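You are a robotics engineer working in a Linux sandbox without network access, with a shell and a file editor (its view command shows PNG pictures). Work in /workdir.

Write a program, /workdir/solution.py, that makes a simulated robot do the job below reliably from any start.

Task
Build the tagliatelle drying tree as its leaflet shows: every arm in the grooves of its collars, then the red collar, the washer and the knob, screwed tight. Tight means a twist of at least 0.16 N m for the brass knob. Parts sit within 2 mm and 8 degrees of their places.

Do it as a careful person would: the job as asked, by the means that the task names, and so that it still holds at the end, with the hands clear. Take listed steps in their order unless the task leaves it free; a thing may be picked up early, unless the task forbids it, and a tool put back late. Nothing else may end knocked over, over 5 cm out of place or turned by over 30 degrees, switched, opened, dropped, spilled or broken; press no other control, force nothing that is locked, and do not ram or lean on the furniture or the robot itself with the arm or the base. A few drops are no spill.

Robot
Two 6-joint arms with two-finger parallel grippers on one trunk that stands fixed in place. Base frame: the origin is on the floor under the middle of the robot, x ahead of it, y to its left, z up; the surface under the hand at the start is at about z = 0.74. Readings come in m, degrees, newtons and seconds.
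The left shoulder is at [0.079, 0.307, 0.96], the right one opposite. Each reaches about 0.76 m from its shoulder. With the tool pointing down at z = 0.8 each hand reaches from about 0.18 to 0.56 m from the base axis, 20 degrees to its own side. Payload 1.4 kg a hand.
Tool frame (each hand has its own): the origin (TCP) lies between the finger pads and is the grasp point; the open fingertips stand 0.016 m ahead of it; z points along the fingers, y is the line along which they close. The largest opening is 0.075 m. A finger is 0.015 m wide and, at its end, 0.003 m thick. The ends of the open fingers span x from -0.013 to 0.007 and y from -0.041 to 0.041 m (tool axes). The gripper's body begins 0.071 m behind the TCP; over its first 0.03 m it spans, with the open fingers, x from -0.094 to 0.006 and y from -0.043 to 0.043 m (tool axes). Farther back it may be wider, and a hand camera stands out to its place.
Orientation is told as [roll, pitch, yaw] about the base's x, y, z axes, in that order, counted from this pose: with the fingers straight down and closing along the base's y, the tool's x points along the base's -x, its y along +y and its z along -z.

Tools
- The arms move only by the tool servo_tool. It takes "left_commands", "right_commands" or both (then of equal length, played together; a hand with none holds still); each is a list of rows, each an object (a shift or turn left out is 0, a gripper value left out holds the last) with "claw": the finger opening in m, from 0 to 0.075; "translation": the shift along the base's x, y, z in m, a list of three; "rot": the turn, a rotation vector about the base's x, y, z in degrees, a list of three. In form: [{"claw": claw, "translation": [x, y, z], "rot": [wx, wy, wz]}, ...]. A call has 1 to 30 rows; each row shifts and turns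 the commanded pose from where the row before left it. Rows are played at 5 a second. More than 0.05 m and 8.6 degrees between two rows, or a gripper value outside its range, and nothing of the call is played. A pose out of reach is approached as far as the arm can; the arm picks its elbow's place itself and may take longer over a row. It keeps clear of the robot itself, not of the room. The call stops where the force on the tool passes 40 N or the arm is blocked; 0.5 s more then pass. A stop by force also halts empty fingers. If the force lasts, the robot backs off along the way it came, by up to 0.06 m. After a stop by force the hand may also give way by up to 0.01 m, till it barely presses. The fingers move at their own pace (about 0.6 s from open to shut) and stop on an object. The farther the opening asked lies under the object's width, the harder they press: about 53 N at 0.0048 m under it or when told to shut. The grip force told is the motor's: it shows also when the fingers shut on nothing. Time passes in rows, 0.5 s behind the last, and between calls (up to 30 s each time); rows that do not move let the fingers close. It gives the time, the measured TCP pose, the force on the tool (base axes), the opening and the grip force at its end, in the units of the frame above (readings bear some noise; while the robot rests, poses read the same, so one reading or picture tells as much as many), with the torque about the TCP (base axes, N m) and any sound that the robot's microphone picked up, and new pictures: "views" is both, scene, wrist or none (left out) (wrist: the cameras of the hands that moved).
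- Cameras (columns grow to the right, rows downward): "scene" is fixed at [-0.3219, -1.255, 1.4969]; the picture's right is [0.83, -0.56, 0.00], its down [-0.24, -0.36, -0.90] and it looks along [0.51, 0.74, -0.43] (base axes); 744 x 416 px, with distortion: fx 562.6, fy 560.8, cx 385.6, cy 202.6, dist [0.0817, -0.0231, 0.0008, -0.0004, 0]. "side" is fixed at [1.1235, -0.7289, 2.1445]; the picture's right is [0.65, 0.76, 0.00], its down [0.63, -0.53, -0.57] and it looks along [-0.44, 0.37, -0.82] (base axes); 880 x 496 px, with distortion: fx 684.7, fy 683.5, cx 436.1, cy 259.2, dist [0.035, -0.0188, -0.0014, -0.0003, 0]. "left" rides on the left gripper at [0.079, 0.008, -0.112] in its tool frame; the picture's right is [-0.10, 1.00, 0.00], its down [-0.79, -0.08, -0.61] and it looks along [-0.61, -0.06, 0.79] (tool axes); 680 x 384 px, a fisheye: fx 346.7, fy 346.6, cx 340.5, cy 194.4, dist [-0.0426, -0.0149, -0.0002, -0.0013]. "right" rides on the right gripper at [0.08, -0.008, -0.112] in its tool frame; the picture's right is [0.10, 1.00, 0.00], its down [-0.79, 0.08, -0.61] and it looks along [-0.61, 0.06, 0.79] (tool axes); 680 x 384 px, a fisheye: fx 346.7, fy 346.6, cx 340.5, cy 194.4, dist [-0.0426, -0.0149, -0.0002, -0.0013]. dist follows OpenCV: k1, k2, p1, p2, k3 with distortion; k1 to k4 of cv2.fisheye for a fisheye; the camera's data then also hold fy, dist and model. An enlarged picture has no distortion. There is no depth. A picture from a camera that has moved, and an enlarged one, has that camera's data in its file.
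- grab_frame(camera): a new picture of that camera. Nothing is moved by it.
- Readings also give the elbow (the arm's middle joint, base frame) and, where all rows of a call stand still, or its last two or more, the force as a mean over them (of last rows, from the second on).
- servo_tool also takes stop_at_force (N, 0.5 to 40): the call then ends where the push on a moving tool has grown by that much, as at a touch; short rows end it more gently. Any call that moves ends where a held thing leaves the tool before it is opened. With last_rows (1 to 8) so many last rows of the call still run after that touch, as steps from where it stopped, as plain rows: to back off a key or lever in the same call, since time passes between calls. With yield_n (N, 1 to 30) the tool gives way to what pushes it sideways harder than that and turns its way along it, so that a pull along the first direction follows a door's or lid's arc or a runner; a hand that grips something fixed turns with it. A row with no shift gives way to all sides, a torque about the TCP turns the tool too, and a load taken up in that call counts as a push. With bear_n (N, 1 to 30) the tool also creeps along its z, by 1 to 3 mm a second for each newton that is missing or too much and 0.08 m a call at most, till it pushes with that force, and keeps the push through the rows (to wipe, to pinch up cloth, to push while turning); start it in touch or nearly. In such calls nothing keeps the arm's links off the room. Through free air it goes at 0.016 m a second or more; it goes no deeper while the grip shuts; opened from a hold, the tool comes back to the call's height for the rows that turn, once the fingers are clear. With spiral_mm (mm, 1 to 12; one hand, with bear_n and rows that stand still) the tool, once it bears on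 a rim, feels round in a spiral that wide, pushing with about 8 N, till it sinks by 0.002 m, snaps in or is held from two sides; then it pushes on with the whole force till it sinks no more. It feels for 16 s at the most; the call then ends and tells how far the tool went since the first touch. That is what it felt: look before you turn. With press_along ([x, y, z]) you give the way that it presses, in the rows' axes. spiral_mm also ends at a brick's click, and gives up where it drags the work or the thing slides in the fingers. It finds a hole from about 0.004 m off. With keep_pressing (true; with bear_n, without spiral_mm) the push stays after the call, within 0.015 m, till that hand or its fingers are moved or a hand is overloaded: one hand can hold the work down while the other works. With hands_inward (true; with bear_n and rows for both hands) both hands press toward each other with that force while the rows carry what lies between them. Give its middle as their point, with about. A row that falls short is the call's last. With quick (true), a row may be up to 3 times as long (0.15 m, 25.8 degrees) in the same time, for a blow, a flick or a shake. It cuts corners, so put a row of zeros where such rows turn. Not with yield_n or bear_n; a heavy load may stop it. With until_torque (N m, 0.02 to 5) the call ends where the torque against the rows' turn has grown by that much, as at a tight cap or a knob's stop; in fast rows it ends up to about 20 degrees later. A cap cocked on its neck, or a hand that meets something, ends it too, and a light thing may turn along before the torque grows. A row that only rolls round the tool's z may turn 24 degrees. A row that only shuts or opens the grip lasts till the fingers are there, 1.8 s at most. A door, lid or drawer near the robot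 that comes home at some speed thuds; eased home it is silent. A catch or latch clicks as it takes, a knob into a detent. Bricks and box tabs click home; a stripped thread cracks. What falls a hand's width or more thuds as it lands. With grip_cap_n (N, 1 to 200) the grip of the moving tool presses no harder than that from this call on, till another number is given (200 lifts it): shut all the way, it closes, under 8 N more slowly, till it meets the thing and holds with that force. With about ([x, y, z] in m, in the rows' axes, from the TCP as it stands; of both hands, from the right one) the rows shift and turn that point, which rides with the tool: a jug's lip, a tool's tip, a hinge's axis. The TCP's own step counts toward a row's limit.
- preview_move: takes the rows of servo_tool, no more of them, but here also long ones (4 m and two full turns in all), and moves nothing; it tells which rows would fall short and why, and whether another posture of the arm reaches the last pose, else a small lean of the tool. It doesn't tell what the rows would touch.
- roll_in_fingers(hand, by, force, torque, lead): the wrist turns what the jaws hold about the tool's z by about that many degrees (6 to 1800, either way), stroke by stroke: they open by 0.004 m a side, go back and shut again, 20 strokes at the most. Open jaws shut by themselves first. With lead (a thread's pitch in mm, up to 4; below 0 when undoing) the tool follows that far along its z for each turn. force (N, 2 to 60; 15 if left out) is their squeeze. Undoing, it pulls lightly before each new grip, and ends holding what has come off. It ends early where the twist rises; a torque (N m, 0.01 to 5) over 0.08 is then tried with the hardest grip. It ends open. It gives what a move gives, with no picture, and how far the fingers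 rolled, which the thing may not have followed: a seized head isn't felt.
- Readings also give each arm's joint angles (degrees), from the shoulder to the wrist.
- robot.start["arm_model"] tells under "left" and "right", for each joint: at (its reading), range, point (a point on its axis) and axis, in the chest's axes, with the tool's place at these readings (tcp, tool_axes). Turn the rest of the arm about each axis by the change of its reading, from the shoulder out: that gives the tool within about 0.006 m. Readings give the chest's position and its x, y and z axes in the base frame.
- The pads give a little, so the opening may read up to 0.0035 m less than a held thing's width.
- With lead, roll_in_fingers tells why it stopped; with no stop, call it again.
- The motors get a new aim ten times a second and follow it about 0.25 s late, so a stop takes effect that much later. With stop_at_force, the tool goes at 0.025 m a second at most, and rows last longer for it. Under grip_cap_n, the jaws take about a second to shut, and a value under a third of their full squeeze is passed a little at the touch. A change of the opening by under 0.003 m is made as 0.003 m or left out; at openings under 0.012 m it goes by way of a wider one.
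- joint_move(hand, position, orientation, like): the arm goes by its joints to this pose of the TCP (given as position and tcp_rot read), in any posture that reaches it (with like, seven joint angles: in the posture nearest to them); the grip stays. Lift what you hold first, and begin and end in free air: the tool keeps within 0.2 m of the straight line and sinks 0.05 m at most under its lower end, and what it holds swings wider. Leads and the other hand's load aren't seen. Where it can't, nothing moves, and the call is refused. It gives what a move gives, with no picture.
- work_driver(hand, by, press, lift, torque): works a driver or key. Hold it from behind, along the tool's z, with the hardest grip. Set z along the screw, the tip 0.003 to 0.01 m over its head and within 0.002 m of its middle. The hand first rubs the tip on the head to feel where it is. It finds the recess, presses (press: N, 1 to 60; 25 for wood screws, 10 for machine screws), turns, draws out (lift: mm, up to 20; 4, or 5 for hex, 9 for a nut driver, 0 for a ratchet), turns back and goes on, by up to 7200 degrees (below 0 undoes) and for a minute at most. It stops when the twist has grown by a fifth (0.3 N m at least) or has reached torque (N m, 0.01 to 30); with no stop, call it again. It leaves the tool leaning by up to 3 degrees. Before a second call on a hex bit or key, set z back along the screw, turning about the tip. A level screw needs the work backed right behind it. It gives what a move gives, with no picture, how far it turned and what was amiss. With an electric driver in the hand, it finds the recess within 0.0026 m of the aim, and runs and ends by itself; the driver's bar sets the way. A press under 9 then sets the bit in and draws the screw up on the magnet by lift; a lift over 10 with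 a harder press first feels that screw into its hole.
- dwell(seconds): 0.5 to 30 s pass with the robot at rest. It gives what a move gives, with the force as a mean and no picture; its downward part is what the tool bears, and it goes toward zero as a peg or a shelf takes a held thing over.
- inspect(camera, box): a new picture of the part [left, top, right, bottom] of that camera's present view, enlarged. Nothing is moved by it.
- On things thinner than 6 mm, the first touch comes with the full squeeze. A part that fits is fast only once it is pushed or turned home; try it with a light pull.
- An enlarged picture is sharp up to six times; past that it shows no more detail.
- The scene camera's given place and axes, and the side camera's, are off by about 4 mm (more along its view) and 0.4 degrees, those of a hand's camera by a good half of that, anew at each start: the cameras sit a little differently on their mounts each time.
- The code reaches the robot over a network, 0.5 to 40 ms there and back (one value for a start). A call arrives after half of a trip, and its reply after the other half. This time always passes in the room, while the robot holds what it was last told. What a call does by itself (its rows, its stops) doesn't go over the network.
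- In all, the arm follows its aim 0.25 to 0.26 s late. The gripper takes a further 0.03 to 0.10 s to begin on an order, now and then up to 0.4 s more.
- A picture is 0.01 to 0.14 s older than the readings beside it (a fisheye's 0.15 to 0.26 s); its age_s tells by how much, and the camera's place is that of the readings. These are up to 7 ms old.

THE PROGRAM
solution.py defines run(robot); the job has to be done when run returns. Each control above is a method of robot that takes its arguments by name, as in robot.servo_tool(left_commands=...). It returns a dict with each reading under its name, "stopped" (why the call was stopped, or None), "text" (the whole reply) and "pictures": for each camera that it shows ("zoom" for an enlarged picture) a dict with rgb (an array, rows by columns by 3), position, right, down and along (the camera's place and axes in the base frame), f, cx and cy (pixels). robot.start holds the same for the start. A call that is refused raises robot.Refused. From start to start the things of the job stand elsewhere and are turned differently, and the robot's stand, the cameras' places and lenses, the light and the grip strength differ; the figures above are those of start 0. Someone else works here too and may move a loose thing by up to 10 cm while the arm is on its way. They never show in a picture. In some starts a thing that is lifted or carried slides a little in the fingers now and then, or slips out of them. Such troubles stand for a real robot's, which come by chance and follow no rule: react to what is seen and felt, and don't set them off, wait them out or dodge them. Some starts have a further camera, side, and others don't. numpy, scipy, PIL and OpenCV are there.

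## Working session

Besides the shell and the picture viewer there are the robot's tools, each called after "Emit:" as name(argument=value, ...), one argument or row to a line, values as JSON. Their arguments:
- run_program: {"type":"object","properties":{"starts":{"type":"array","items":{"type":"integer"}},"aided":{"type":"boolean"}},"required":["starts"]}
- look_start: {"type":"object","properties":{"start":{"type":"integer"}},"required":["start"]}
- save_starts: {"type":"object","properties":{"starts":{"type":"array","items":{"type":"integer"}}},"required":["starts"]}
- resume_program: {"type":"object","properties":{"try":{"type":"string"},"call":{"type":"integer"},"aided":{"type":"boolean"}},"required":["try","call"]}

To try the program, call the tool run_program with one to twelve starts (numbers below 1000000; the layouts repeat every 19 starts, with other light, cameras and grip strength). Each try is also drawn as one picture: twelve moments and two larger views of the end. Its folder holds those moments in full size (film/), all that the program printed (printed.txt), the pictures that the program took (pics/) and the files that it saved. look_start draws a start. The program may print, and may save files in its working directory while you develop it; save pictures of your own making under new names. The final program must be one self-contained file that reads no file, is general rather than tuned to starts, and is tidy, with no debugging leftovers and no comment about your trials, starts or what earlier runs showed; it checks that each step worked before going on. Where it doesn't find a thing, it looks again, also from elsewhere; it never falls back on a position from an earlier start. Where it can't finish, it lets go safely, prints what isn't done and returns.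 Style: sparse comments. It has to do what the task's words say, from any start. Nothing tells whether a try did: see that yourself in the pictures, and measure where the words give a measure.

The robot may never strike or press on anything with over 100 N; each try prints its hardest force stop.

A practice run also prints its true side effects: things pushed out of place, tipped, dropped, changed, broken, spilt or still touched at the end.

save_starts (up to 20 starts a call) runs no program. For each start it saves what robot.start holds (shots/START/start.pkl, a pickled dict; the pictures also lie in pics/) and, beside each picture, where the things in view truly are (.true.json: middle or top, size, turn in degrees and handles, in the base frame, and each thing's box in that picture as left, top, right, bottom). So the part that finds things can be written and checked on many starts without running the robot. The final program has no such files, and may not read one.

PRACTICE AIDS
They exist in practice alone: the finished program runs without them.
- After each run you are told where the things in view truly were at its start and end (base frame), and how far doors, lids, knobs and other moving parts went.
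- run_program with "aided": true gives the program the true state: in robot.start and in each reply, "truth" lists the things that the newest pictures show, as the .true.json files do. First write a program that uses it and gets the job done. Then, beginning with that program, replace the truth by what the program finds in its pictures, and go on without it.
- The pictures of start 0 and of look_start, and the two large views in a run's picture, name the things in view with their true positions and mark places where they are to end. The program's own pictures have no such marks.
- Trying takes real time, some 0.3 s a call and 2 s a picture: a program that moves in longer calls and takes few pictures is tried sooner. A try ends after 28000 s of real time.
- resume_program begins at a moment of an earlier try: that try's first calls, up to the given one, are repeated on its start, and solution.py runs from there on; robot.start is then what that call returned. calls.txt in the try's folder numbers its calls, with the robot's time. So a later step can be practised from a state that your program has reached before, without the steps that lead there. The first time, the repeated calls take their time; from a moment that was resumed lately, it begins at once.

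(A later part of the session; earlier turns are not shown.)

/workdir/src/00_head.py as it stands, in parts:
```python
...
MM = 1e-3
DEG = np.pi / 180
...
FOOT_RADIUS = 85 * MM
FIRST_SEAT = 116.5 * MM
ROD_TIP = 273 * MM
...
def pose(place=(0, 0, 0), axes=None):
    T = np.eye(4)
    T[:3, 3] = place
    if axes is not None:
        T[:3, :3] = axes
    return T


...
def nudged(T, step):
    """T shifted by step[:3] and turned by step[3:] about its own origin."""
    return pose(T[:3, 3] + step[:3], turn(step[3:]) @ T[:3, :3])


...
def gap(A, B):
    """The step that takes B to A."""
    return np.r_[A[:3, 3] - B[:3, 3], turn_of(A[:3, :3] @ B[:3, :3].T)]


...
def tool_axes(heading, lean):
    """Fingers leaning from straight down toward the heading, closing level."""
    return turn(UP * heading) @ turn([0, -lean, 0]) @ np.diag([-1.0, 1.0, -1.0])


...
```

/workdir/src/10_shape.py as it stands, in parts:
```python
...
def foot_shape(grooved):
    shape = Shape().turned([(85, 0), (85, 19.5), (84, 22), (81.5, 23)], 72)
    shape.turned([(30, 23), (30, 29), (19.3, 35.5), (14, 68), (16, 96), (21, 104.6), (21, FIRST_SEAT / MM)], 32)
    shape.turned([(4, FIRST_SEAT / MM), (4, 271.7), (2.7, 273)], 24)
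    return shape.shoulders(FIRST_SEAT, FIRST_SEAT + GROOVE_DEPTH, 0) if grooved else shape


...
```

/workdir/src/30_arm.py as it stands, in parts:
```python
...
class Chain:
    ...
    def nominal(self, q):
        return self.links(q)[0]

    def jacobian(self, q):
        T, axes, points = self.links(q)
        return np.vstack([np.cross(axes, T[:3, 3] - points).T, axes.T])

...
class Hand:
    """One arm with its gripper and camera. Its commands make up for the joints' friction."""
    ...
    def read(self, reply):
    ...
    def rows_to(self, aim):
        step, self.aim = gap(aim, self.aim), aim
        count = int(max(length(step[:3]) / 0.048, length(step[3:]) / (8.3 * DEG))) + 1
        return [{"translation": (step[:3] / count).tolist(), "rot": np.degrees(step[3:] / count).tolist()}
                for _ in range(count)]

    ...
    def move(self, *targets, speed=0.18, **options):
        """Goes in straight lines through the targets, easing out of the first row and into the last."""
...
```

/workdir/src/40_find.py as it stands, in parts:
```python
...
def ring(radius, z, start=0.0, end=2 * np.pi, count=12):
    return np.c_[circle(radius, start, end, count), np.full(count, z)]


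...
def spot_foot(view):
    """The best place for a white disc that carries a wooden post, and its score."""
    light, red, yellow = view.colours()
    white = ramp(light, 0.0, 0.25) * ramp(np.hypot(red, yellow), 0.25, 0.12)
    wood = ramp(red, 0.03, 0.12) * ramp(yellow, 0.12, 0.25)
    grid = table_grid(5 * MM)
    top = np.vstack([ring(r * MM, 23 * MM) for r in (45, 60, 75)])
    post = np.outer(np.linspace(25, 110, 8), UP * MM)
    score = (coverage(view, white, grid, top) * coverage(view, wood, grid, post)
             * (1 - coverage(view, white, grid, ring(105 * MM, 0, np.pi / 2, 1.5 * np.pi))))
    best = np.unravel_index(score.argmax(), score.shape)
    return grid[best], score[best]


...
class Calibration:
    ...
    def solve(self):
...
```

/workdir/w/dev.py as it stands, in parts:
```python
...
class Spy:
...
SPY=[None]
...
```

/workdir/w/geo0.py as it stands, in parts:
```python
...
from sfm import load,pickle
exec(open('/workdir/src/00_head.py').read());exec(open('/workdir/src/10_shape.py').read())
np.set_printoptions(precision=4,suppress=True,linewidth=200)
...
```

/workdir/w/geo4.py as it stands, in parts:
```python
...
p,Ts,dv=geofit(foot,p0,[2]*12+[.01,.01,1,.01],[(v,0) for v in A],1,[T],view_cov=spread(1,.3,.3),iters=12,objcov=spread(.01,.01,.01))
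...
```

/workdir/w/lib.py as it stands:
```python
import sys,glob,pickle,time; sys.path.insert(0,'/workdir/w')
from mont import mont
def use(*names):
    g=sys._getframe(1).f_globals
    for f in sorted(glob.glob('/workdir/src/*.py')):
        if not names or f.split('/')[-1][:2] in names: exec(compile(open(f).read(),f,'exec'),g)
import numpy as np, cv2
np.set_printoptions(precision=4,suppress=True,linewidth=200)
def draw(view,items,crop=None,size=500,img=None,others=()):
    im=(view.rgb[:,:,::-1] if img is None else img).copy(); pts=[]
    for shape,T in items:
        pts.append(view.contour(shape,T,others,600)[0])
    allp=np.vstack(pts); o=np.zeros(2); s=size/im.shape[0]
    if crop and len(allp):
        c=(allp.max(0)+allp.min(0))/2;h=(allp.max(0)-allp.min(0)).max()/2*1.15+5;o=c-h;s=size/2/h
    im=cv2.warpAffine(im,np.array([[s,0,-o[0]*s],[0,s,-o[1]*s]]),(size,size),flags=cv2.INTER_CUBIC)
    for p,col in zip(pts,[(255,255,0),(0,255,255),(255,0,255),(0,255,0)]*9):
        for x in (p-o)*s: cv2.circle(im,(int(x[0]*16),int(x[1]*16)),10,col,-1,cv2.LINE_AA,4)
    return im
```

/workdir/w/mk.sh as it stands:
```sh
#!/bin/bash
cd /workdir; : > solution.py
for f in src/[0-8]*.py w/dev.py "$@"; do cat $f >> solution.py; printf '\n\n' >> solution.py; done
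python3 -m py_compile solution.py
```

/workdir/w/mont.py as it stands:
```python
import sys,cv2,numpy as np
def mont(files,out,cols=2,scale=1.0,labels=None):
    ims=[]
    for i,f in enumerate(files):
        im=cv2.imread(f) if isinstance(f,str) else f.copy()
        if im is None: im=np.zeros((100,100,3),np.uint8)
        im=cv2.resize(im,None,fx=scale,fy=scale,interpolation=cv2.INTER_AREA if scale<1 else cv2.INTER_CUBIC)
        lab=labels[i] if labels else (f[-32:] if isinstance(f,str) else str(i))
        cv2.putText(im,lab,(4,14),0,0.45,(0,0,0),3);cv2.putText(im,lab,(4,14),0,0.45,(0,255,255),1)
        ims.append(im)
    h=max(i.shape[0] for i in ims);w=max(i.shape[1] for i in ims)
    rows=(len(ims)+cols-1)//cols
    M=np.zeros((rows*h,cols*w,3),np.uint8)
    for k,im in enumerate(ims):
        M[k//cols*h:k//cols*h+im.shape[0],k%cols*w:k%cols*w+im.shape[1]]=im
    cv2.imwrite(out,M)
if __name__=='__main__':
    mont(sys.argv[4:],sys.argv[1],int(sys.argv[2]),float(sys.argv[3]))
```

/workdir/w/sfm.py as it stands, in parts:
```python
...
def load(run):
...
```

View /workdir/w/m1.png

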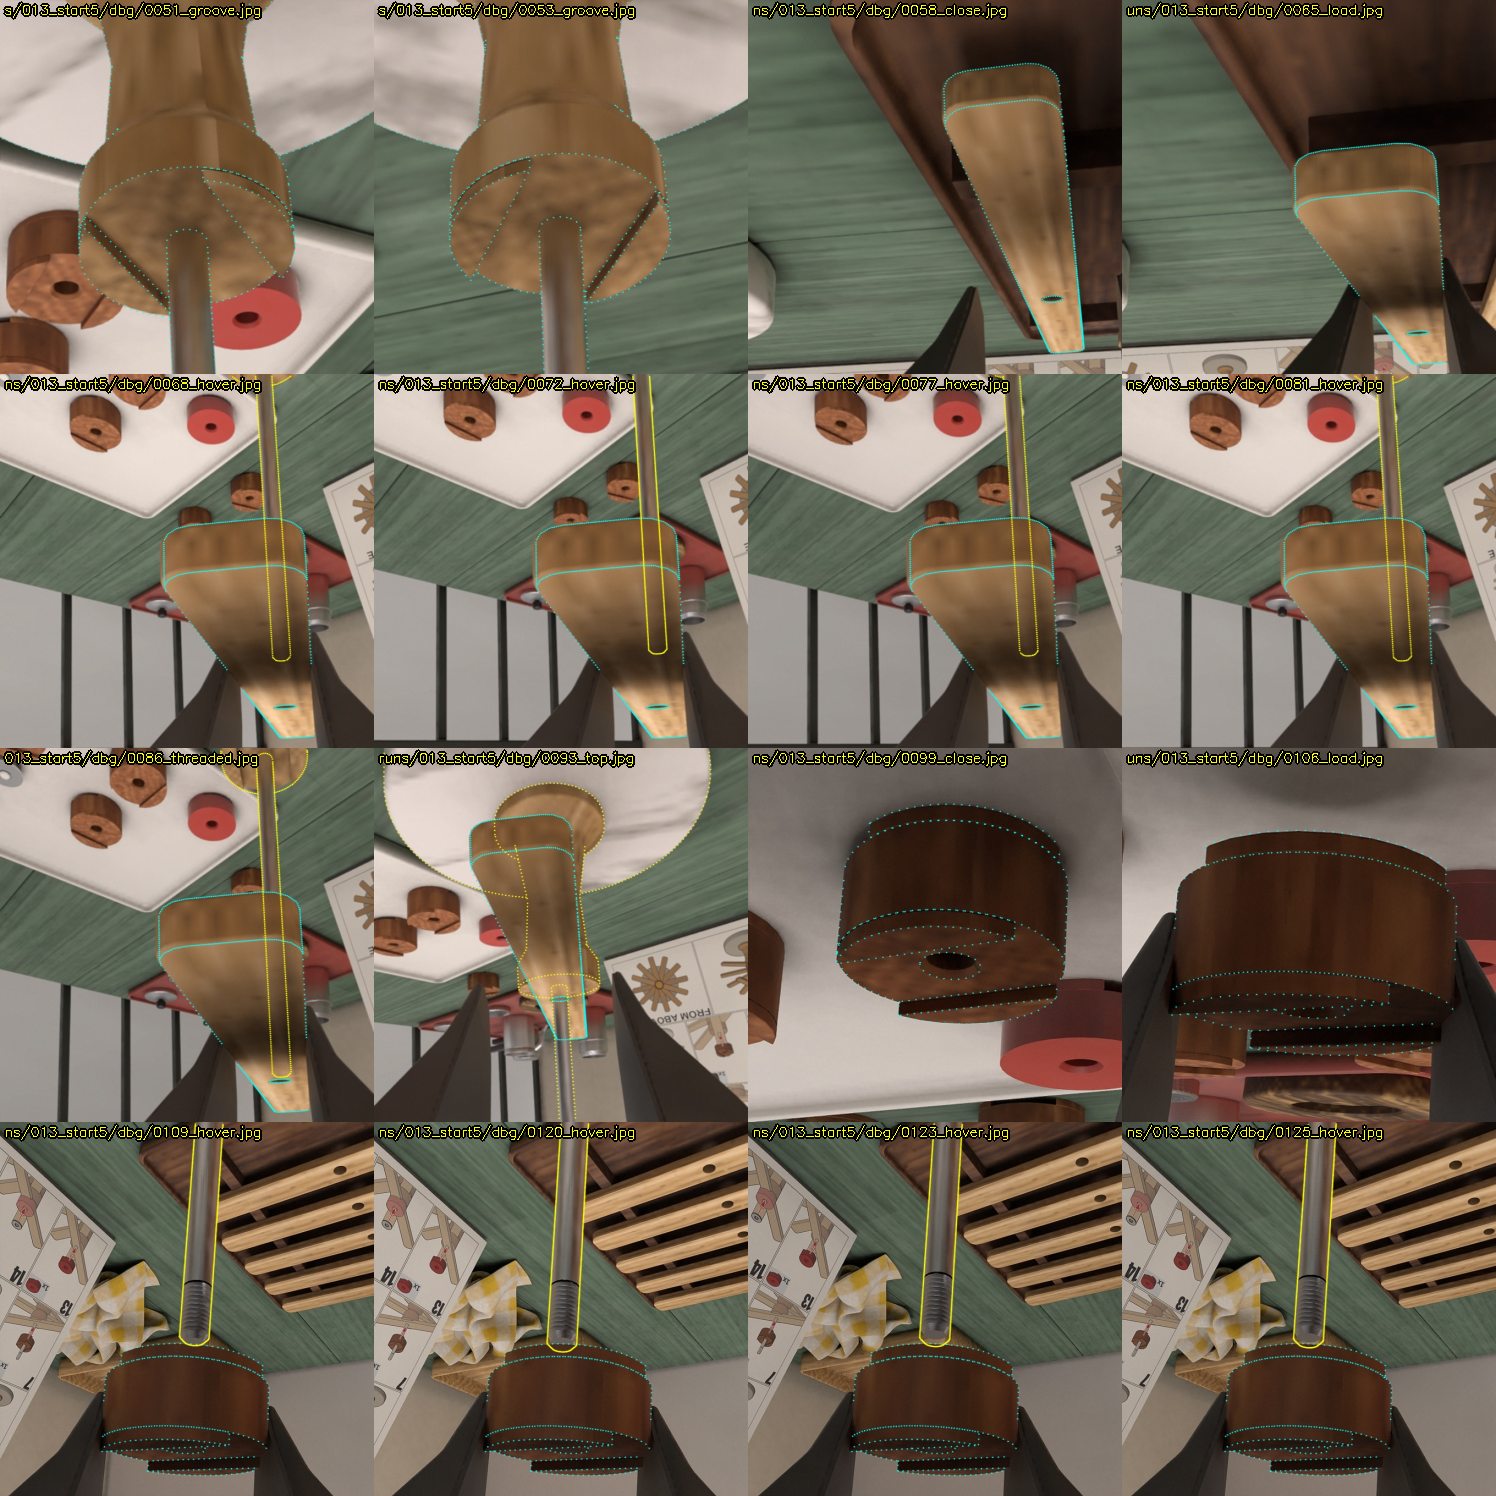

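```bash
cd /workdir; python3 w/mont.py w/m1.png 2 1 runs/013_start5/pics/129_zoom.png runs/013_start5/pics/134_zoom.png runs/013_start5/dbg/0134_top.jpg runs/013_start5/dbg/0030_tree.jpg; cat w/geo4.py
```

```text
from lib import *
use('00','10','20')
from geofit import geofit
from sfm import load
def foot(p):
    s=Shape().turned([(85-p[14],0),(85,p[14]),(85,p[0]-p[1]),(85-.3*p[1],p[0]-.3*p[1]),(85-p[1],p[0])],96)
    s.turned([(p[2],p[0]),(p[2],p[3]),(p[4],p[5]),(p[6],p[7]),(p[8],p[9]),(p[12],p[10]),(p[12],p[11])])
    half=np.arccos(12.5/21)
    for a in (np.pi/2,-np.pi/2): s.prism(circle(p[12]*MM,a-half,a+half,15),p[11]*MM,(p[11]+p[15])*MM)
    s.turned([(p[13],p[11]),(p[13],271.7),(2.7,273)],24)
    return s
np.set_printoptions(precision=4)
p0=[23,3,30,28,19,35,14,67,16,93,103,115.,21,4,1,3]
for run in('runs/006_start17','runs/004_start17'):
    st,K,V=load(run)
    views=[View(v['img'],v['f'],v['c'],pose(v['C'],v['R'])) for v in V]
    views=[views[i] for i in ((2,3,4,5,6,7,8) if '006' in run else (10,11,12,13))]
    if '006' in run: A=[];
    T=upright([.48,.004,.74],76*DEG);S=foot(p0)
    for v in views:
        if v.focal<800:
            f=fit(v,S,T,spread(4,2.5,2.5));f=fit(v,S,f.T,spread(2,.5,2));Tv=f.T;print(v.focal,f.support,gap(f.T,T))
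        v.camera=T@inverse(Tv)@v.camera;A.append(v)
p,Ts,dv=geofit(foot,p0,[2]*12+[.01,.01,1,.01],[(v,0) for v in A],1,[T],view_cov=spread(1,.3,.3),iters=12,objcov=spread(.01,.01,.01))
for rep in range(2):
    for j,v in enumerate(A): v.camera=Ts[0]@inverse(nudged(Ts[0],dv[j]))@v.camera
    p,Ts,dv=geofit(foot,p,[2]*12+[.01,.01,1,.01],[(v,0) for v in A],1,[T],view_cov=spread(1,.3,.3),iters=8,objcov=spread(.01,.01,.01))
cv2.imwrite('w/m1.png',np.vstack([np.hstack([draw(A[j],[(foot(p),nudged(Ts[0],dv[j]))],False,500) for j in r]) for r in((0,1,2),(4,8,6))]))[ WARN:0@0.007] global loadsave.cpp:275 findDecoder imread_('runs/013_start5/pics/129_zoom.png'): can't open/read file: check file path/integrity
[ WARN:0@0.007] global loadsave.cpp:275 findDecoder imread_('runs/013_start5/pics/134_zoom.png'): can't open/read file: check file path/integrity
```

View /workdir/w/m1.png

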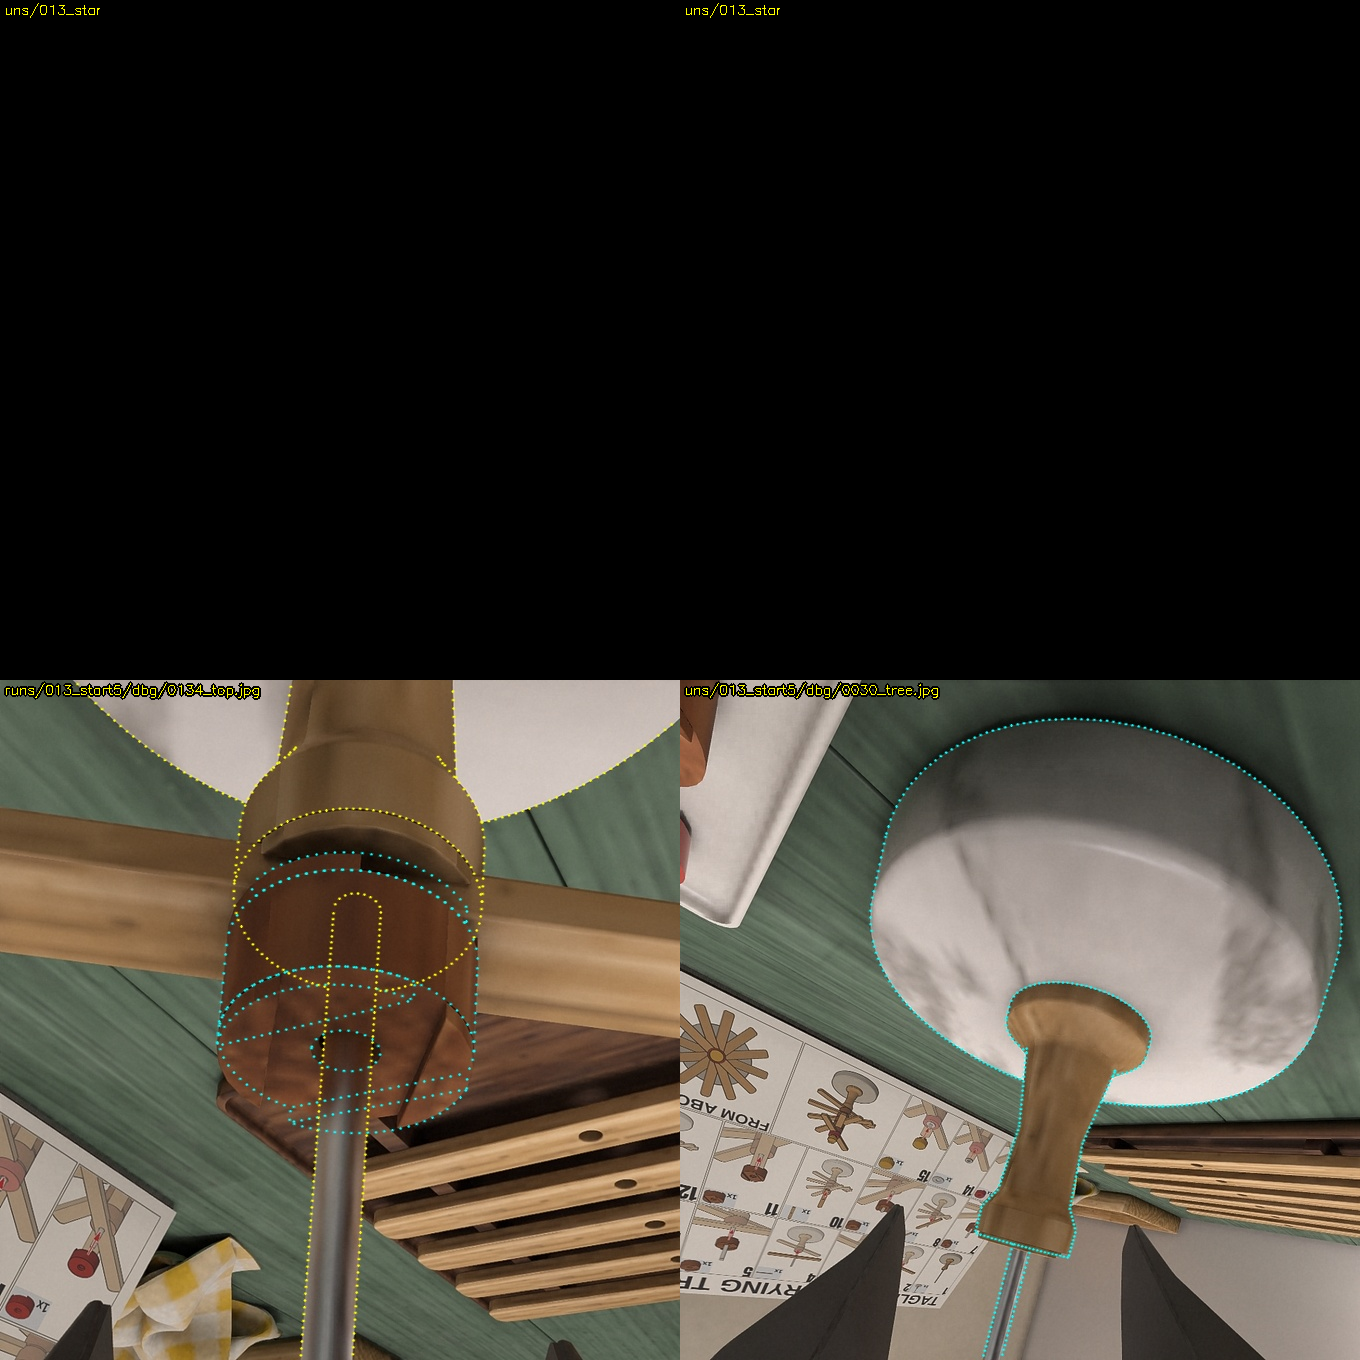

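```bash
cd /workdir; df -h . | tail -1; ls runs/013_start5/pics | wc -l; python3 - <<'E'
s=open('w/geo4.py').read()
s=s.replace("[(85-p[14],0),(85,p[14]),(85,p[0]-p[1])","[(85-p[17],p[14]),(85,p[14]+p[17]),(85,p[0]-p[1])")
s=s.replace("(p[13],271.7),(2.7,273)","(p[13],p[16]-p[18]),(p[13]-p[18],p[16])")
s=s.replace("p0=[23,3,30,28,19,35,14,67,16,93,103,115.,21,4,1,3]","p0=[25,3,30,31,19,37,14,70,16,98,106,118.,21,4,2,3,273,1,1.3]")
s=s.replace("[2]*12+[.01,.01,1,.01]","[2]*11+[.01,.01,.01,2,.01,TIP,1,.5]").replace("np.set_print","TIP=float(sys.argv[1]);np.set_print")
open('w/geo5.py','w').write(s)
E
cd w; sed -i 's#runs/0#/workdir/runs/0#g; s#w/m1.png#m1.png#' geo5.py; python3 geo5.py 3 | grep -A1 params;  python3 geo5.py .01 | grep -A1 params
```

```text
/dev/vda        252G  2.3G   79G   3% /
96
params [ 25.81   3.6   29.94  31.66  19.49  37.13  14.04  69.75  15.98  97.59 106.16 118.    21.     3.99   1.91   2.99 272.83   0.98   1.1 ] +- [0.13 0.25 0.06 0.13 0.28 1.55 0.05 0.39 0.08 0.24 0.16 0.01 0.01 0.01 0.91 0.01 0.36 0.9  0.21] support 0.8
    [0.48  0.004 0.74 ] 76.0 0.0
params [ 25.89   3.54  29.92  31.77  19.49  37.04  14.05  69.79  15.98  97.6  106.18 118.    21.     3.99   1.93   2.98 272.85   0.98   1.07] +- [0.13 0.25 0.06 0.13 0.28 1.57 0.05 0.39 0.08 0.25 0.16 0.01 0.01 0.01 0.91 0.01 0.38 0.9  0.21] support 0.81
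    [0.48  0.004 0.74 ] 76.0 0.0
params [ 25.92   3.51  29.93  31.77  19.47  37.19  14.05  69.81  15.97  97.64 106.17 118.    21.     3.98   1.93   2.97 272.87   0.98   1.05] +- [0.13 0.25 0.06 0.13 0.31 1.79 0.05 0.39 0.08 0.25 0.16 0.01 0.01 0.01 0.91 0.01 0.36 0.9  0.21] support 0.81
    [0.48  0.004 0.74 ] 76.0 0.0
params [ 25.81   3.6   29.94  31.66  19.49  37.18  14.04  69.77  15.99  97.6  106.16 118.    21.     3.99   1.9    2.99 273.     0.98   1.11] +- [0.13 0.25 0.06 0.13 0.29 1.57 0.05 0.39 0.08 0.24 0.16 0.01 0.01 0.01 0.91 0.01 0.01 0.9  0.2 ] support 0.8
    [0.48  0.004 0.74 ] 76.0 0.0
params [ 25.9    3.52  29.93  31.75  19.5   37.05  14.05  69.89  15.98  97.61 106.19 118.    21.     3.99   1.92   2.98 273.     0.98   1.06] +- [0.13 0.25 0.06 0.13 0.26 1.41 0.05 0.38 0.07 0.25 0.17 0.01 0.01 0.01 0.91 0.01 0.01 0.9  0.21] support 0.81
    [0.48  0.004 0.74 ] 76.0 0.0
params [ 25.96   3.55  29.95  31.78  19.49  36.95  14.04  69.94  15.99  97.62 106.2  118.    21.     3.98   1.9    2.97 273.     0.98   1.09] +- [0.11 0.21 0.04 0.1  0.25 1.33 0.05 0.4  0.08 0.27 0.19 0.01 0.01 0.01 0.91 0.01 0.01 0.9  0.22] support 0.79
    [0.48  0.004 0.74 ] 76.0 0.0
```

View /workdir/w/m1.png

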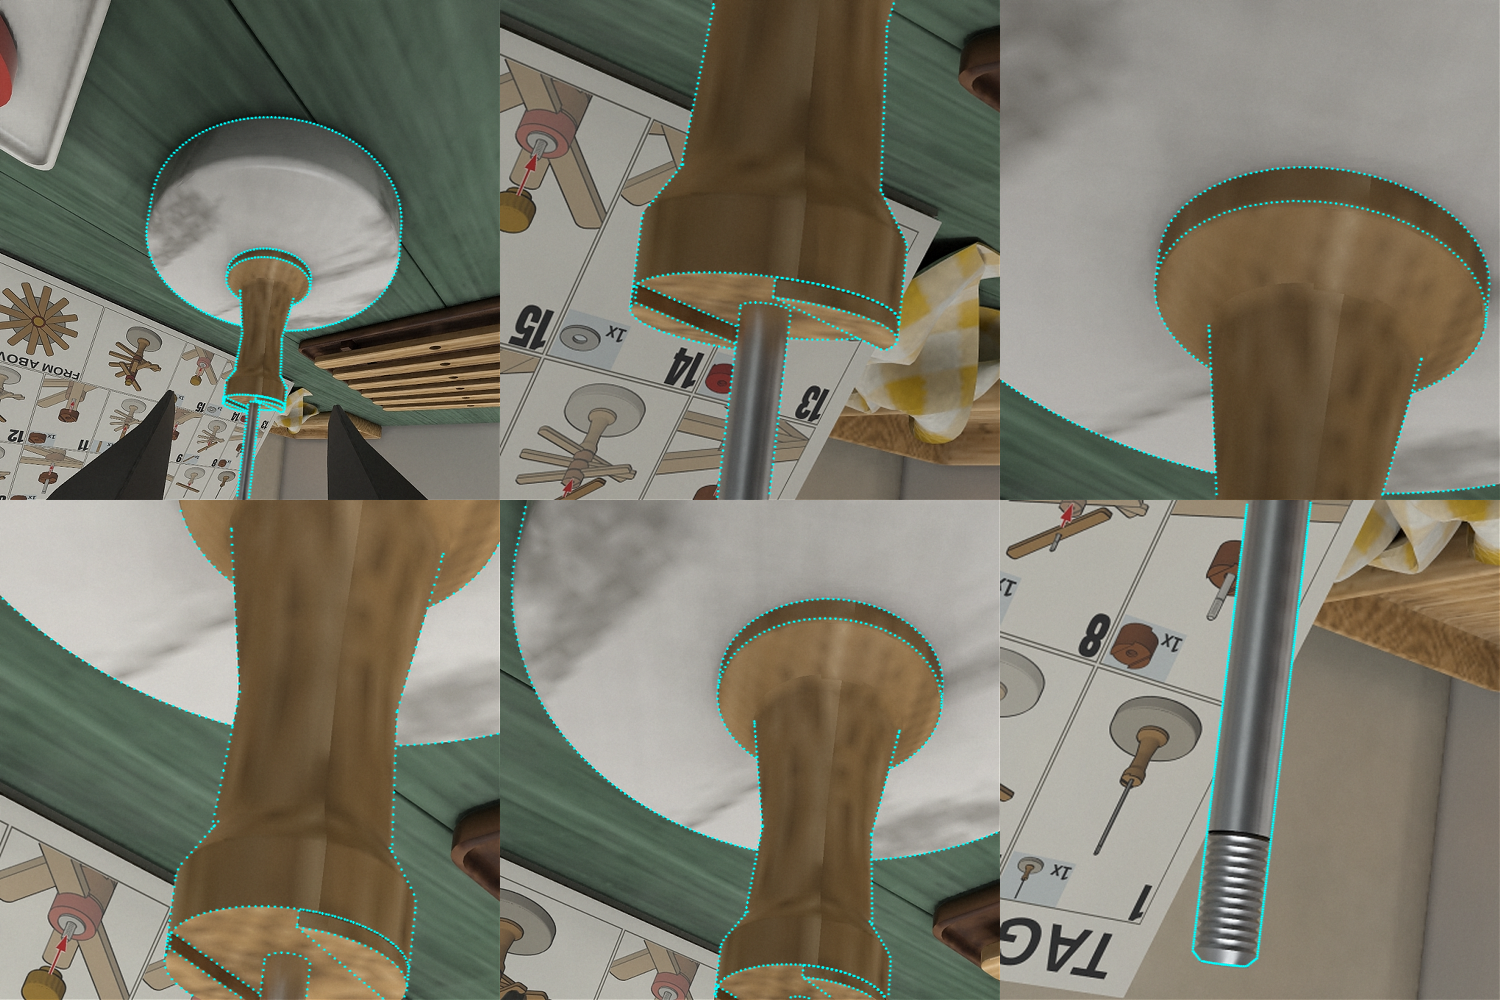

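```bash
cd /workdir; python3 - <<'E'
p='src/10_shape.py';s=open(p).read()
s=s.replace("[(85, 0), (85, 19.5), (84, 22), (81.5, 23)]","[(84, 2), (85, 3), (85, 22.4), (84, 25), (81.5, 26)]")
s=s.replace("[(30, 23), (30, 29), (19.3, 35.5), (14, 68), (16, 96), (21, 104.6),","[(30, 26), (30, 32), (19.5, 37.5), (14, 70), (16, 97.7), (21, 106),")
s=s.replace("(4, 271.7), (2.7, 273)","(4, 272), (3, 273)")
open(p,'w').write(s)
p='src/00_head.py';s=open(p).read();s=s.replace("116.5 * MM","118 * MM");open(p,'w').write(s)
p='src/40_find.py';s=open(p).read();s=s.replace("ring(r * MM, 23 * MM)","ring(r * MM, 26 * MM)");open(p,'w').write(s)
E
cat > w/jl.py <<'E'
# replay a log: commanded joint angles vs readings
from lib import *
use('00','10','20','30')
run,side,a,b=sys.argv[1],sys.argv[2],int(sys.argv[3]),int(sys.argv[4])
st=pickle.load(open(f'/workdir/shots/{int(run.split("start")[1])%19}/start.pkl','rb'))
class R: start=st
h=Hand(R,side);aim=h.reading;np.set_printoptions(precision=2)
for n,name,k,r in pickle.load(open(f'/workdir/runs/{run}/log.pkl','rb')):
    if side+'_commands' not in k: continue
    for row in k[side+'_commands']: aim=nudged(aim,np.r_[row.get('translation',[0,0,0]),np.radians(row.get('rot',[0,0,0]))])
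    q0=h.q;h.read(r)
    if r['stopped']: aim=h.reading
    q=h.q.copy()
    for _ in range(4): q+=np.linalg.solve(h.chain.jacobian(q),gap(aim,h.chain.nominal(q)))
    if a<=n<=b: print(n,len(k[side+'_commands']),'cmd-before',np.degrees(q-q0),'moved',np.degrees(h.q-q0),'cmd-after',np.degrees(q-h.q))
E
python3 w/jl.py 013_start5 right 98 131;python3 w/jl.py 013_start5 left 66 90
```

```text
98 21 cmd-before [ 40.5   23.03  21.06 -62.8   37.73  70.85] moved [ 40.23  21.92  20.1  -61.72  36.73  70.21] cmd-after [ 0.26  1.1   0.96 -1.09  1.    0.64]
100 8 cmd-before [-2.04  7.65  0.46 -8.39 -1.13 -2.13] moved [-1.79  6.56 -0.2  -7.3  -0.43 -1.91] cmd-after [-0.25  1.1   0.66 -1.08 -0.7  -0.22]
101 3 cmd-before [-0.02 -1.67 -1.12 -1.19  0.08  0.9 ] moved [ 0.11 -0.35 -0.3  -0.41  0.1   0.41] cmd-after [-0.12 -1.33 -0.83 -0.78 -0.02  0.49]
102 3 cmd-before [-0.02  1.38 -0.07  0.99 -0.84  0.12] moved [ 0.09  0.35 -0.04  0.37 -0.18  0.01] cmd-after [-0.11  1.03 -0.03  0.62 -0.66  0.11]
103 3 cmd-before [-0.43 -1.58  0.89 -1.02  0.09  0.12] moved [-0.18 -0.28 -0.04  0.23  0.09  0.01] cmd-after [-0.26 -1.29  0.92 -1.25 -0.    0.11]
104 1 cmd-before [-0.26 -1.29  0.92 -1.25 -0.    0.11] moved [ 0.   -0.01 -0.01 -0.   -0.    0.09] cmd-after [-0.26 -1.29  0.93 -1.25 -0.    0.03]
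105 5 cmd-before [-0.01 -4.83 -1.57  4.76  0.09 -0.69] moved [ 0.02 -3.3  -0.7   3.9   0.02 -0.32] cmd-after [-0.03 -1.53 -0.87  0.86  0.07 -0.37]
107 28 cmd-before [  4.12 -10.05 -45.59  40.56 -50.41 -68.11] moved [  3.73 -11.13 -44.45  39.69 -51.02 -68.58] cmd-after [ 0.39  1.07 -1.14  0.87  0.61  0.47]
108 3 cmd-before [ 0.53 -4.72  7.81 -4.57 -1.08  0.08] moved [ 0.17 -2.89  6.47 -3.23 -0.18 -0.01] cmd-after [ 0.36 -1.84  1.35 -1.34 -0.9   0.09]
110 3 cmd-before [ 0.04 -0.3   0.06 -0.16 -1.47  0.08] moved [-0.11 -0.04  0.37 -0.21 -0.7  -0.01] cmd-after [ 0.16 -0.27 -0.31  0.05 -0.77  0.09]
111 3 cmd-before [ 0.04 -0.3   0.06 -1.3  -1.07  0.08] moved [-0.07  0.02 -0.01 -0.04 -0.31 -0.07] cmd-after [ 0.11 -0.33  0.07 -1.26 -0.76  0.15]
112 3 cmd-before [ 0.04 -0.3   0.06 -1.34 -0.95  0.08] moved [ 0.02 -0.01 -0.    0.01 -0.03  0.07] cmd-after [ 0.03 -0.3   0.06 -1.35 -0.93  0.01]
113 3 cmd-before [ 0.04 -0.3   0.06 -1.44 -0.08  0.08] moved [-0.07  0.02 -0.1  -0.8   0.07  0.03] cmd-after [ 0.11 -0.32  0.16 -0.64 -0.15  0.05]
114 3 cmd-before [ 0.04 -0.3   0.06  1.6  -1.18  0.08] moved [ 0.03 -0.05  0.08  1.   -0.64 -0.03] cmd-after [ 0.02 -0.25 -0.03  0.59 -0.54  0.11]
115 3 cmd-before [ 0.04 -0.3   0.06 -1.26  1.31  0.08] moved [ 0.02  0.04 -0.09 -0.49  0.71  0.03] cmd-after [ 0.02 -0.34  0.15 -0.77  0.6   0.05]
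116 3 cmd-before [ 0.04 -0.3   0.06  0.97 -0.02  0.08] moved [-0.03  0.01 -0.01  0.08 -0.13 -0.02] cmd-after [ 0.08 -0.32  0.07  0.89  0.11  0.1 ]
117 3 cmd-before [ 0.04 -0.3   0.06  1.03 -0.02  0.08] moved [ 0.04 -0.01 -0.01  0.   -0.    0.01] cmd-after [ 0.01 -0.29  0.07  1.03 -0.02  0.06]
118 3 cmd-before [ 0.04 -0.3   0.06  1.18 -0.02  0.08] moved [-0.01  0.    0.03  0.91  0.01  0.  ] cmd-after [ 0.05 -0.31  0.03  0.27 -0.03  0.08]
119 3 cmd-before [ 0.04 -0.3   0.06 -1.61 -0.02  0.08] moved [ 0.01 -0.01  0.09 -0.13 -0.   -0.01] cmd-after [ 0.03 -0.29 -0.03 -1.49 -0.01  0.09]
121 3 cmd-before [ 0.04 -0.3   0.06 -1.65  1.05  0.08] moved [-0.09  0.04 -0.1  -0.81  0.19 -0.07] cmd-after [ 0.13 -0.34  0.16 -0.85  0.86  0.14]
122 3 cmd-before [ 0.04 -0.3   0.06  1.09  0.05  0.08] moved [ 0.02 -0.05  0.08  0.41 -0.04 -0.01] cmd-after [ 0.03 -0.26 -0.02  0.68  0.09  0.08]
124 3 cmd-before [ 0.04 -0.3   0.06 -0.17  1.01  0.08] moved [-0.01 -0.02  0.02  0.09  0.24  0.01] cmd-after [ 0.05 -0.29  0.04 -0.26  0.76  0.07]
126 8 cmd-before [ 0.04  3.11  0.06 -0.17  0.05  0.08] moved [-0.    1.98  0.36 -0.35 -0.12  0.06] cmd-after [ 0.05  1.12 -0.3   0.18  0.17  0.02]
128 13 cmd-before [  0.79   1.04  24.11 -24.75  -0.23  -0.65] moved [  0.75  -0.12  23.45 -24.33   0.84  -0.25] cmd-after [ 0.04  1.16  0.66 -0.42 -1.07 -0.4 ]
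130 3 cmd-before [-0.67  1.59 -2.51  2.41  0.05  0.08] moved [-0.33  0.58 -1.72  1.69  0.07  0.  ] cmd-after [-0.34  1.   -0.8   0.72 -0.02  0.08]
131 2 cmd-before [ 0.04 -0.3   0.06 -0.17  0.05  0.08] moved [ 0.09 -0.1  -0.05  0.24  0.01 -0.05] cmd-after [-0.04 -0.21  0.11 -0.41  0.04  0.13]
66 22 cmd-before [ 16.17 -10.4  -45.98  55.34 -15.5  -17.48] moved [ 15.84 -11.2  -46.74  56.61 -16.08 -17.73] cmd-after [ 0.33  0.8   0.76 -1.28  0.58  0.24]
67 3 cmd-before [ 0.05 -4.23  6.84 -6.85  0.06 -1.06] moved [-0.11 -2.89  6.09 -5.63 -0.11 -0.59] cmd-after [ 0.16 -1.34  0.75 -1.23  0.17 -0.46]
69 3 cmd-before [ 0.05 -0.2  -0.1  -1.56 -0.91 -0.06] moved [-0.04  0.07 -0.07 -0.16 -0.26  0.05] cmd-after [ 0.09 -0.27 -0.04 -1.4  -0.64 -0.11]
70 3 cmd-before [ 0.05 -0.2  -0.1  -1.53 -0.85 -0.06] moved [-0.07  0.04 -0.04 -0.44 -0.31  0.02] cmd-after [ 0.12 -0.24 -0.06 -1.09 -0.54 -0.08]
71 3 cmd-before [ 0.05 -0.2  -0.1   0.72 -0.69 -0.06] moved [ 0.03 -0.04  0.02  0.31 -0.12 -0.09] cmd-after [ 0.03 -0.16 -0.12  0.41 -0.57  0.03]
73 3 cmd-before [ 0.05 -0.2  -0.1   0.78  1.22 -0.06] moved [-0.09  0.02 -0.02  0.57  0.41 -0.01] cmd-after [ 0.14 -0.22 -0.08  0.21  0.8  -0.05]
74 3 cmd-before [ 0.05 -0.2  -0.1  -1.41  0.08 -0.06] moved [-0.01 -0.    0.01 -0.47 -0.04  0.01] cmd-after [ 0.07 -0.2  -0.11 -0.94  0.12 -0.07]
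75 3 cmd-before [ 0.05 -0.2  -0.1   0.54  0.08 -0.06] moved [ 0.08 -0.04  0.08 -0.02  0.05  0.02] cmd-after [-0.02 -0.17 -0.18  0.56  0.03 -0.09]
76 3 cmd-before [ 0.05 -0.2  -0.1   0.64  0.86 -0.06] moved [-0.04  0.02 -0.02  0.08  0.15 -0.01] cmd-after [ 0.09 -0.22 -0.08  0.56  0.71 -0.05]
78 3 cmd-before [ 0.05 -0.2  -0.1   0.72  0.08 -0.06] moved [ 0.07 -0.    0.03  0.01  0.03 -0.01] cmd-after [-0.02 -0.2  -0.13  0.7   0.04 -0.05]
79 3 cmd-before [ 0.05 -0.2  -0.1   0.79  0.91 -0.06] moved [-0.02 -0.   -0.01  0.52  0.48 -0.02] cmd-after [ 0.07 -0.2  -0.09  0.28  0.42 -0.04]
80 3 cmd-before [ 0.05 -0.2  -0.1  -1.42 -1.13 -0.06] moved [-0.   -0.01  0.04 -0.53 -0.59  0.04] cmd-after [ 0.06 -0.19 -0.14 -0.89 -0.53 -0.1 ]
82 3 cmd-before [ 0.05 -0.2  -0.1  -1.25 -0.   -0.06] moved [-0.03  0.05 -0.04 -0.22  0.04  0.06] cmd-after [ 0.08 -0.25 -0.06 -1.04 -0.04 -0.12]
83 3 cmd-before [ 0.05 -0.2  -0.1  -0.29 -0.75 -0.06] moved [-0.07 -0.04  0.04  0.05 -0.44 -0.05] cmd-after [ 0.12 -0.17 -0.14 -0.34 -0.31 -0.01]
84 3 cmd-before [ 0.05 -0.2  -0.1  -1.14  0.07 -0.06] moved [-0.02  0.   -0.   -0.11  0.04  0.05] cmd-after [ 0.07 -0.21 -0.1  -1.03  0.03 -0.12]
85 8 cmd-before [ 0.05  3.46 -0.1  -0.3   0.07 -0.06] moved [ 0.12  2.2   0.    0.1   0.16 -0.07] cmd-after [-0.07  1.26 -0.11 -0.41 -0.09  0.01]
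87 18 cmd-before [  0.62   7.31  25.41 -32.42   1.02   1.03] moved [  0.35   6.35  24.88 -31.73   0.51   0.57] cmd-after [ 0.27  0.96  0.53 -0.69  0.51  0.46]
89 5 cmd-before [ 0.05  2.06  1.24 -2.24  0.65 -0.06] moved [-0.01  0.81  0.73 -1.5   0.27 -0.06] cmd-after [ 0.06  1.25  0.51 -0.74  0.37 -0.  ]
90 2 cmd-before [ 0.05 -0.2  -0.1  -0.3   0.07 -0.06] moved [-0.01 -0.05  0.02 -0.05 -0.09  0.06] cmd-after [ 0.07 -0.15 -0.12 -0.25  0.16 -0.12]
```

```bash
cd /workdir; cat > w/x4.py <<'E'
def run(robot):
    robot=SPY[0]=Spy(robot)
    rng=np.random.default_rng(0)
    for h in (Hand(robot,'right'),Hand(robot,'left')):
        s=np.sign(h.shoulder[1])
        h.move(pose([.40,s*.15,1.04],tool_axes(-s*25*DEG,42*DEG)),rest=3)
        q0=h.q.copy()
        def play(qs,rest):
            rows=[r for q in qs for r in h.rows_to(h.chain.nominal(q))]
            h.play(rows+[{"translation":[0,0,0]}]*rest)
        for mask in ([0,0,0,1,1,0],[1,1,1,1,1,1]):
            m=np.array(mask)*DEG
            for name,prof,rest in (('slow',[-1.5,-3,-3,-2.5,-2,-1.5,-1,-.5,0],2),('fast',[-3,-3,-3,0],3),('ease',[-3,-3,-3,-1.8,-.9,-.4,-.1,0],2),('dither',[2,2,-1.7,-1.7,1.5,1.5,-1.3,-1.3,1.1,1.1,-.9,-.9,.7,.7,-.5,-.5,0],1)):
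                out=[]
                for k in range(6):
                    c=q0+m*rng.uniform(-.4,.4,6)
                    play([c+m*p for p in prof],rest);out.append(np.degrees(c-h.q))
                print(h.side,name,np.mean(out,0),np.std(out,0,ddof=1))
E
w/mk.sh w/x4.py
```

```text
(no output)
```

Emit:
run_program(
  starts=[5],
  aided=true,
)

```text
start 5: the program ran to its end; ended at 292 s after 98 calls; force stops 0; side effects: none; picture: runs/014_start5/film.png
truly, at the start (base frame, m): marble tree foot middle [0.586, 0.01, 0.876], turned -64.0 degrees; drying arm middle [0.533, 0.423, 0.761], turned 1.0 degrees; drying arm middle [0.534, 0.375, 0.761], turned 1.0 degrees; drying arm middle [0.535, 0.327, 0.761], turned 1.0 degrees; drying arm middle [0.535, 0.279, 0.761], turned 1.0 degrees; drying arm middle [0.536, 0.231, 0.761], turned 1.0 degrees; drying arm middle [0.537, 0.183, 0.761], turned 1.0 degrees; grooved collar middle [0.687, -0.223, 0.751], turned -176.0 degrees; grooved collar middle [0.682, -0.315, 0.751], turned -136.0 degrees; grooved collar middle [0.515, -0.167, 0.756], turned -110.0 degrees; grooved collar middle [0.515, -0.235, 0.756], turned -15.0 degrees; grooved collar middle [0.432, -0.185, 0.756], turned -176.0 degrees; red top collar middle [0.587, -0.167, 0.752], turned -70.0 degrees; wide washer middle [0.443, -0.235, 0.755], turned -90.0 degrees; brass knob middle [0.423, -0.279, 0.756], turned 170.0 degrees; collar tray middle [0.515, -0.235, 0.748], turned -90.0 degrees
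truly, at the end (base frame, m): marble tree foot middle [0.586, 0.01, 0.876], turned -64.0 degrees; drying arm middle [0.533, 0.423, 0.761], turned 1.0 degrees; drying arm middle [0.534, 0.375, 0.761], turned 1.0 degrees; drying arm middle [0.535, 0.327, 0.761], turned 1.0 degrees; drying arm middle [0.535, 0.279, 0.761], turned 1.0 degrees; drying arm middle [0.536, 0.231, 0.761], turned 1.0 degrees; drying arm middle [0.537, 0.183, 0.761], turned 1.0 degrees; grooved collar middle [0.687, -0.223, 0.751], turned -176.0 degrees; grooved collar middle [0.682, -0.315, 0.751], turned -136.0 degrees; grooved collar middle [0.515, -0.167, 0.756], turned -110.0 degrees; grooved collar middle [0.515, -0.235, 0.756], turned -15.0 degrees; grooved collar middle [0.432, -0.185, 0.756], turned -176.0 degrees; red top collar middle [0.587, -0.167, 0.752], turned -70.0 degrees; wide washer middle [0.443, -0.235, 0.755], turned -90.0 degrees; brass knob middle [0.423, -0.279, 0.756], turned 170.0 degrees; collar tray middle [0.515, -0.235, 0.748], turned -90.0 degrees
right slow [0.04 0.06 0.02 0.86 0.64 0.01] [0.03 0.02 0.01 0.23 0.13 0.01]
right fast [-0.04  0.06  0.01  0.93  0.43  0.  ] [0.08 0.01 0.02 0.33 0.14 0.01]
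right ease [-0.09  0.06 -0.01  0.95  0.64 -0.  ] [0.05 0.03 0.02 0.16 0.16 0.01]
right dither [-0.15  0.03 -0.01  0.03 -0.26 -0.07] [0.06 0.02 0.01 0.13 0.04 0.05]
right slow [0.21 0.67 0.63 1.1  0.48 0.18] [0.05 0.1  0.16 0.12 0.05 0.12]
right fast [0.14 0.59 0.57 1.08 0.41 0.22] [0.17 0.26 0.28 0.11 0.13 0.08]
right ease [0.2  0.71 0.72 1.02 0.55 0.32] [0.15 0.09 0.11 0.16 0.17 0.08]
right dither [-0.18 -0.16 -0.1   0.2  -0.23 -0.17] [0.21 0.27 0.28 0.26 0.13 0.12]
left slow [ 0.08  0.04 -0.08  0.93  0.61  0.12] [0.07 0.03 0.03 0.11 0.11 0.04]
left fast [ 0.    0.04 -0.05  0.63  0.55  0.1 ] [0.07 0.03 0.02 0.15 0.12 0.01]
left ease [-0.06  0.05 -0.05  0.93  0.55  0.1 ] [0.07 0.01 0.01 0.18 0.14 0.01]
left dither [-0.02  0.02  0.04 -0.16 -0.    0.09] [0.06 0.01 0.02 0.13 0.09 0.02]
left slow [0.23 0.6  0.8  0.68 0.37 0.62] [0.11 0.2  0.27 0.26 0.19 0.15]
left fast [0.21 0.59 0.6  0.66 0.39 0.48] [0.18 0.1  0.33 0.35 0.16 0.17]
left ease [0.36 0.75 0.69 0.81 0.48 0.53] [0.1  0.09 0.17 0.15 0.1  0.05]
left dither [ 0.14 -0.06  0.03 -0.08  0.1  -0.05] [0.17 0.16 0.12 0.16 0.07 0.09]
```

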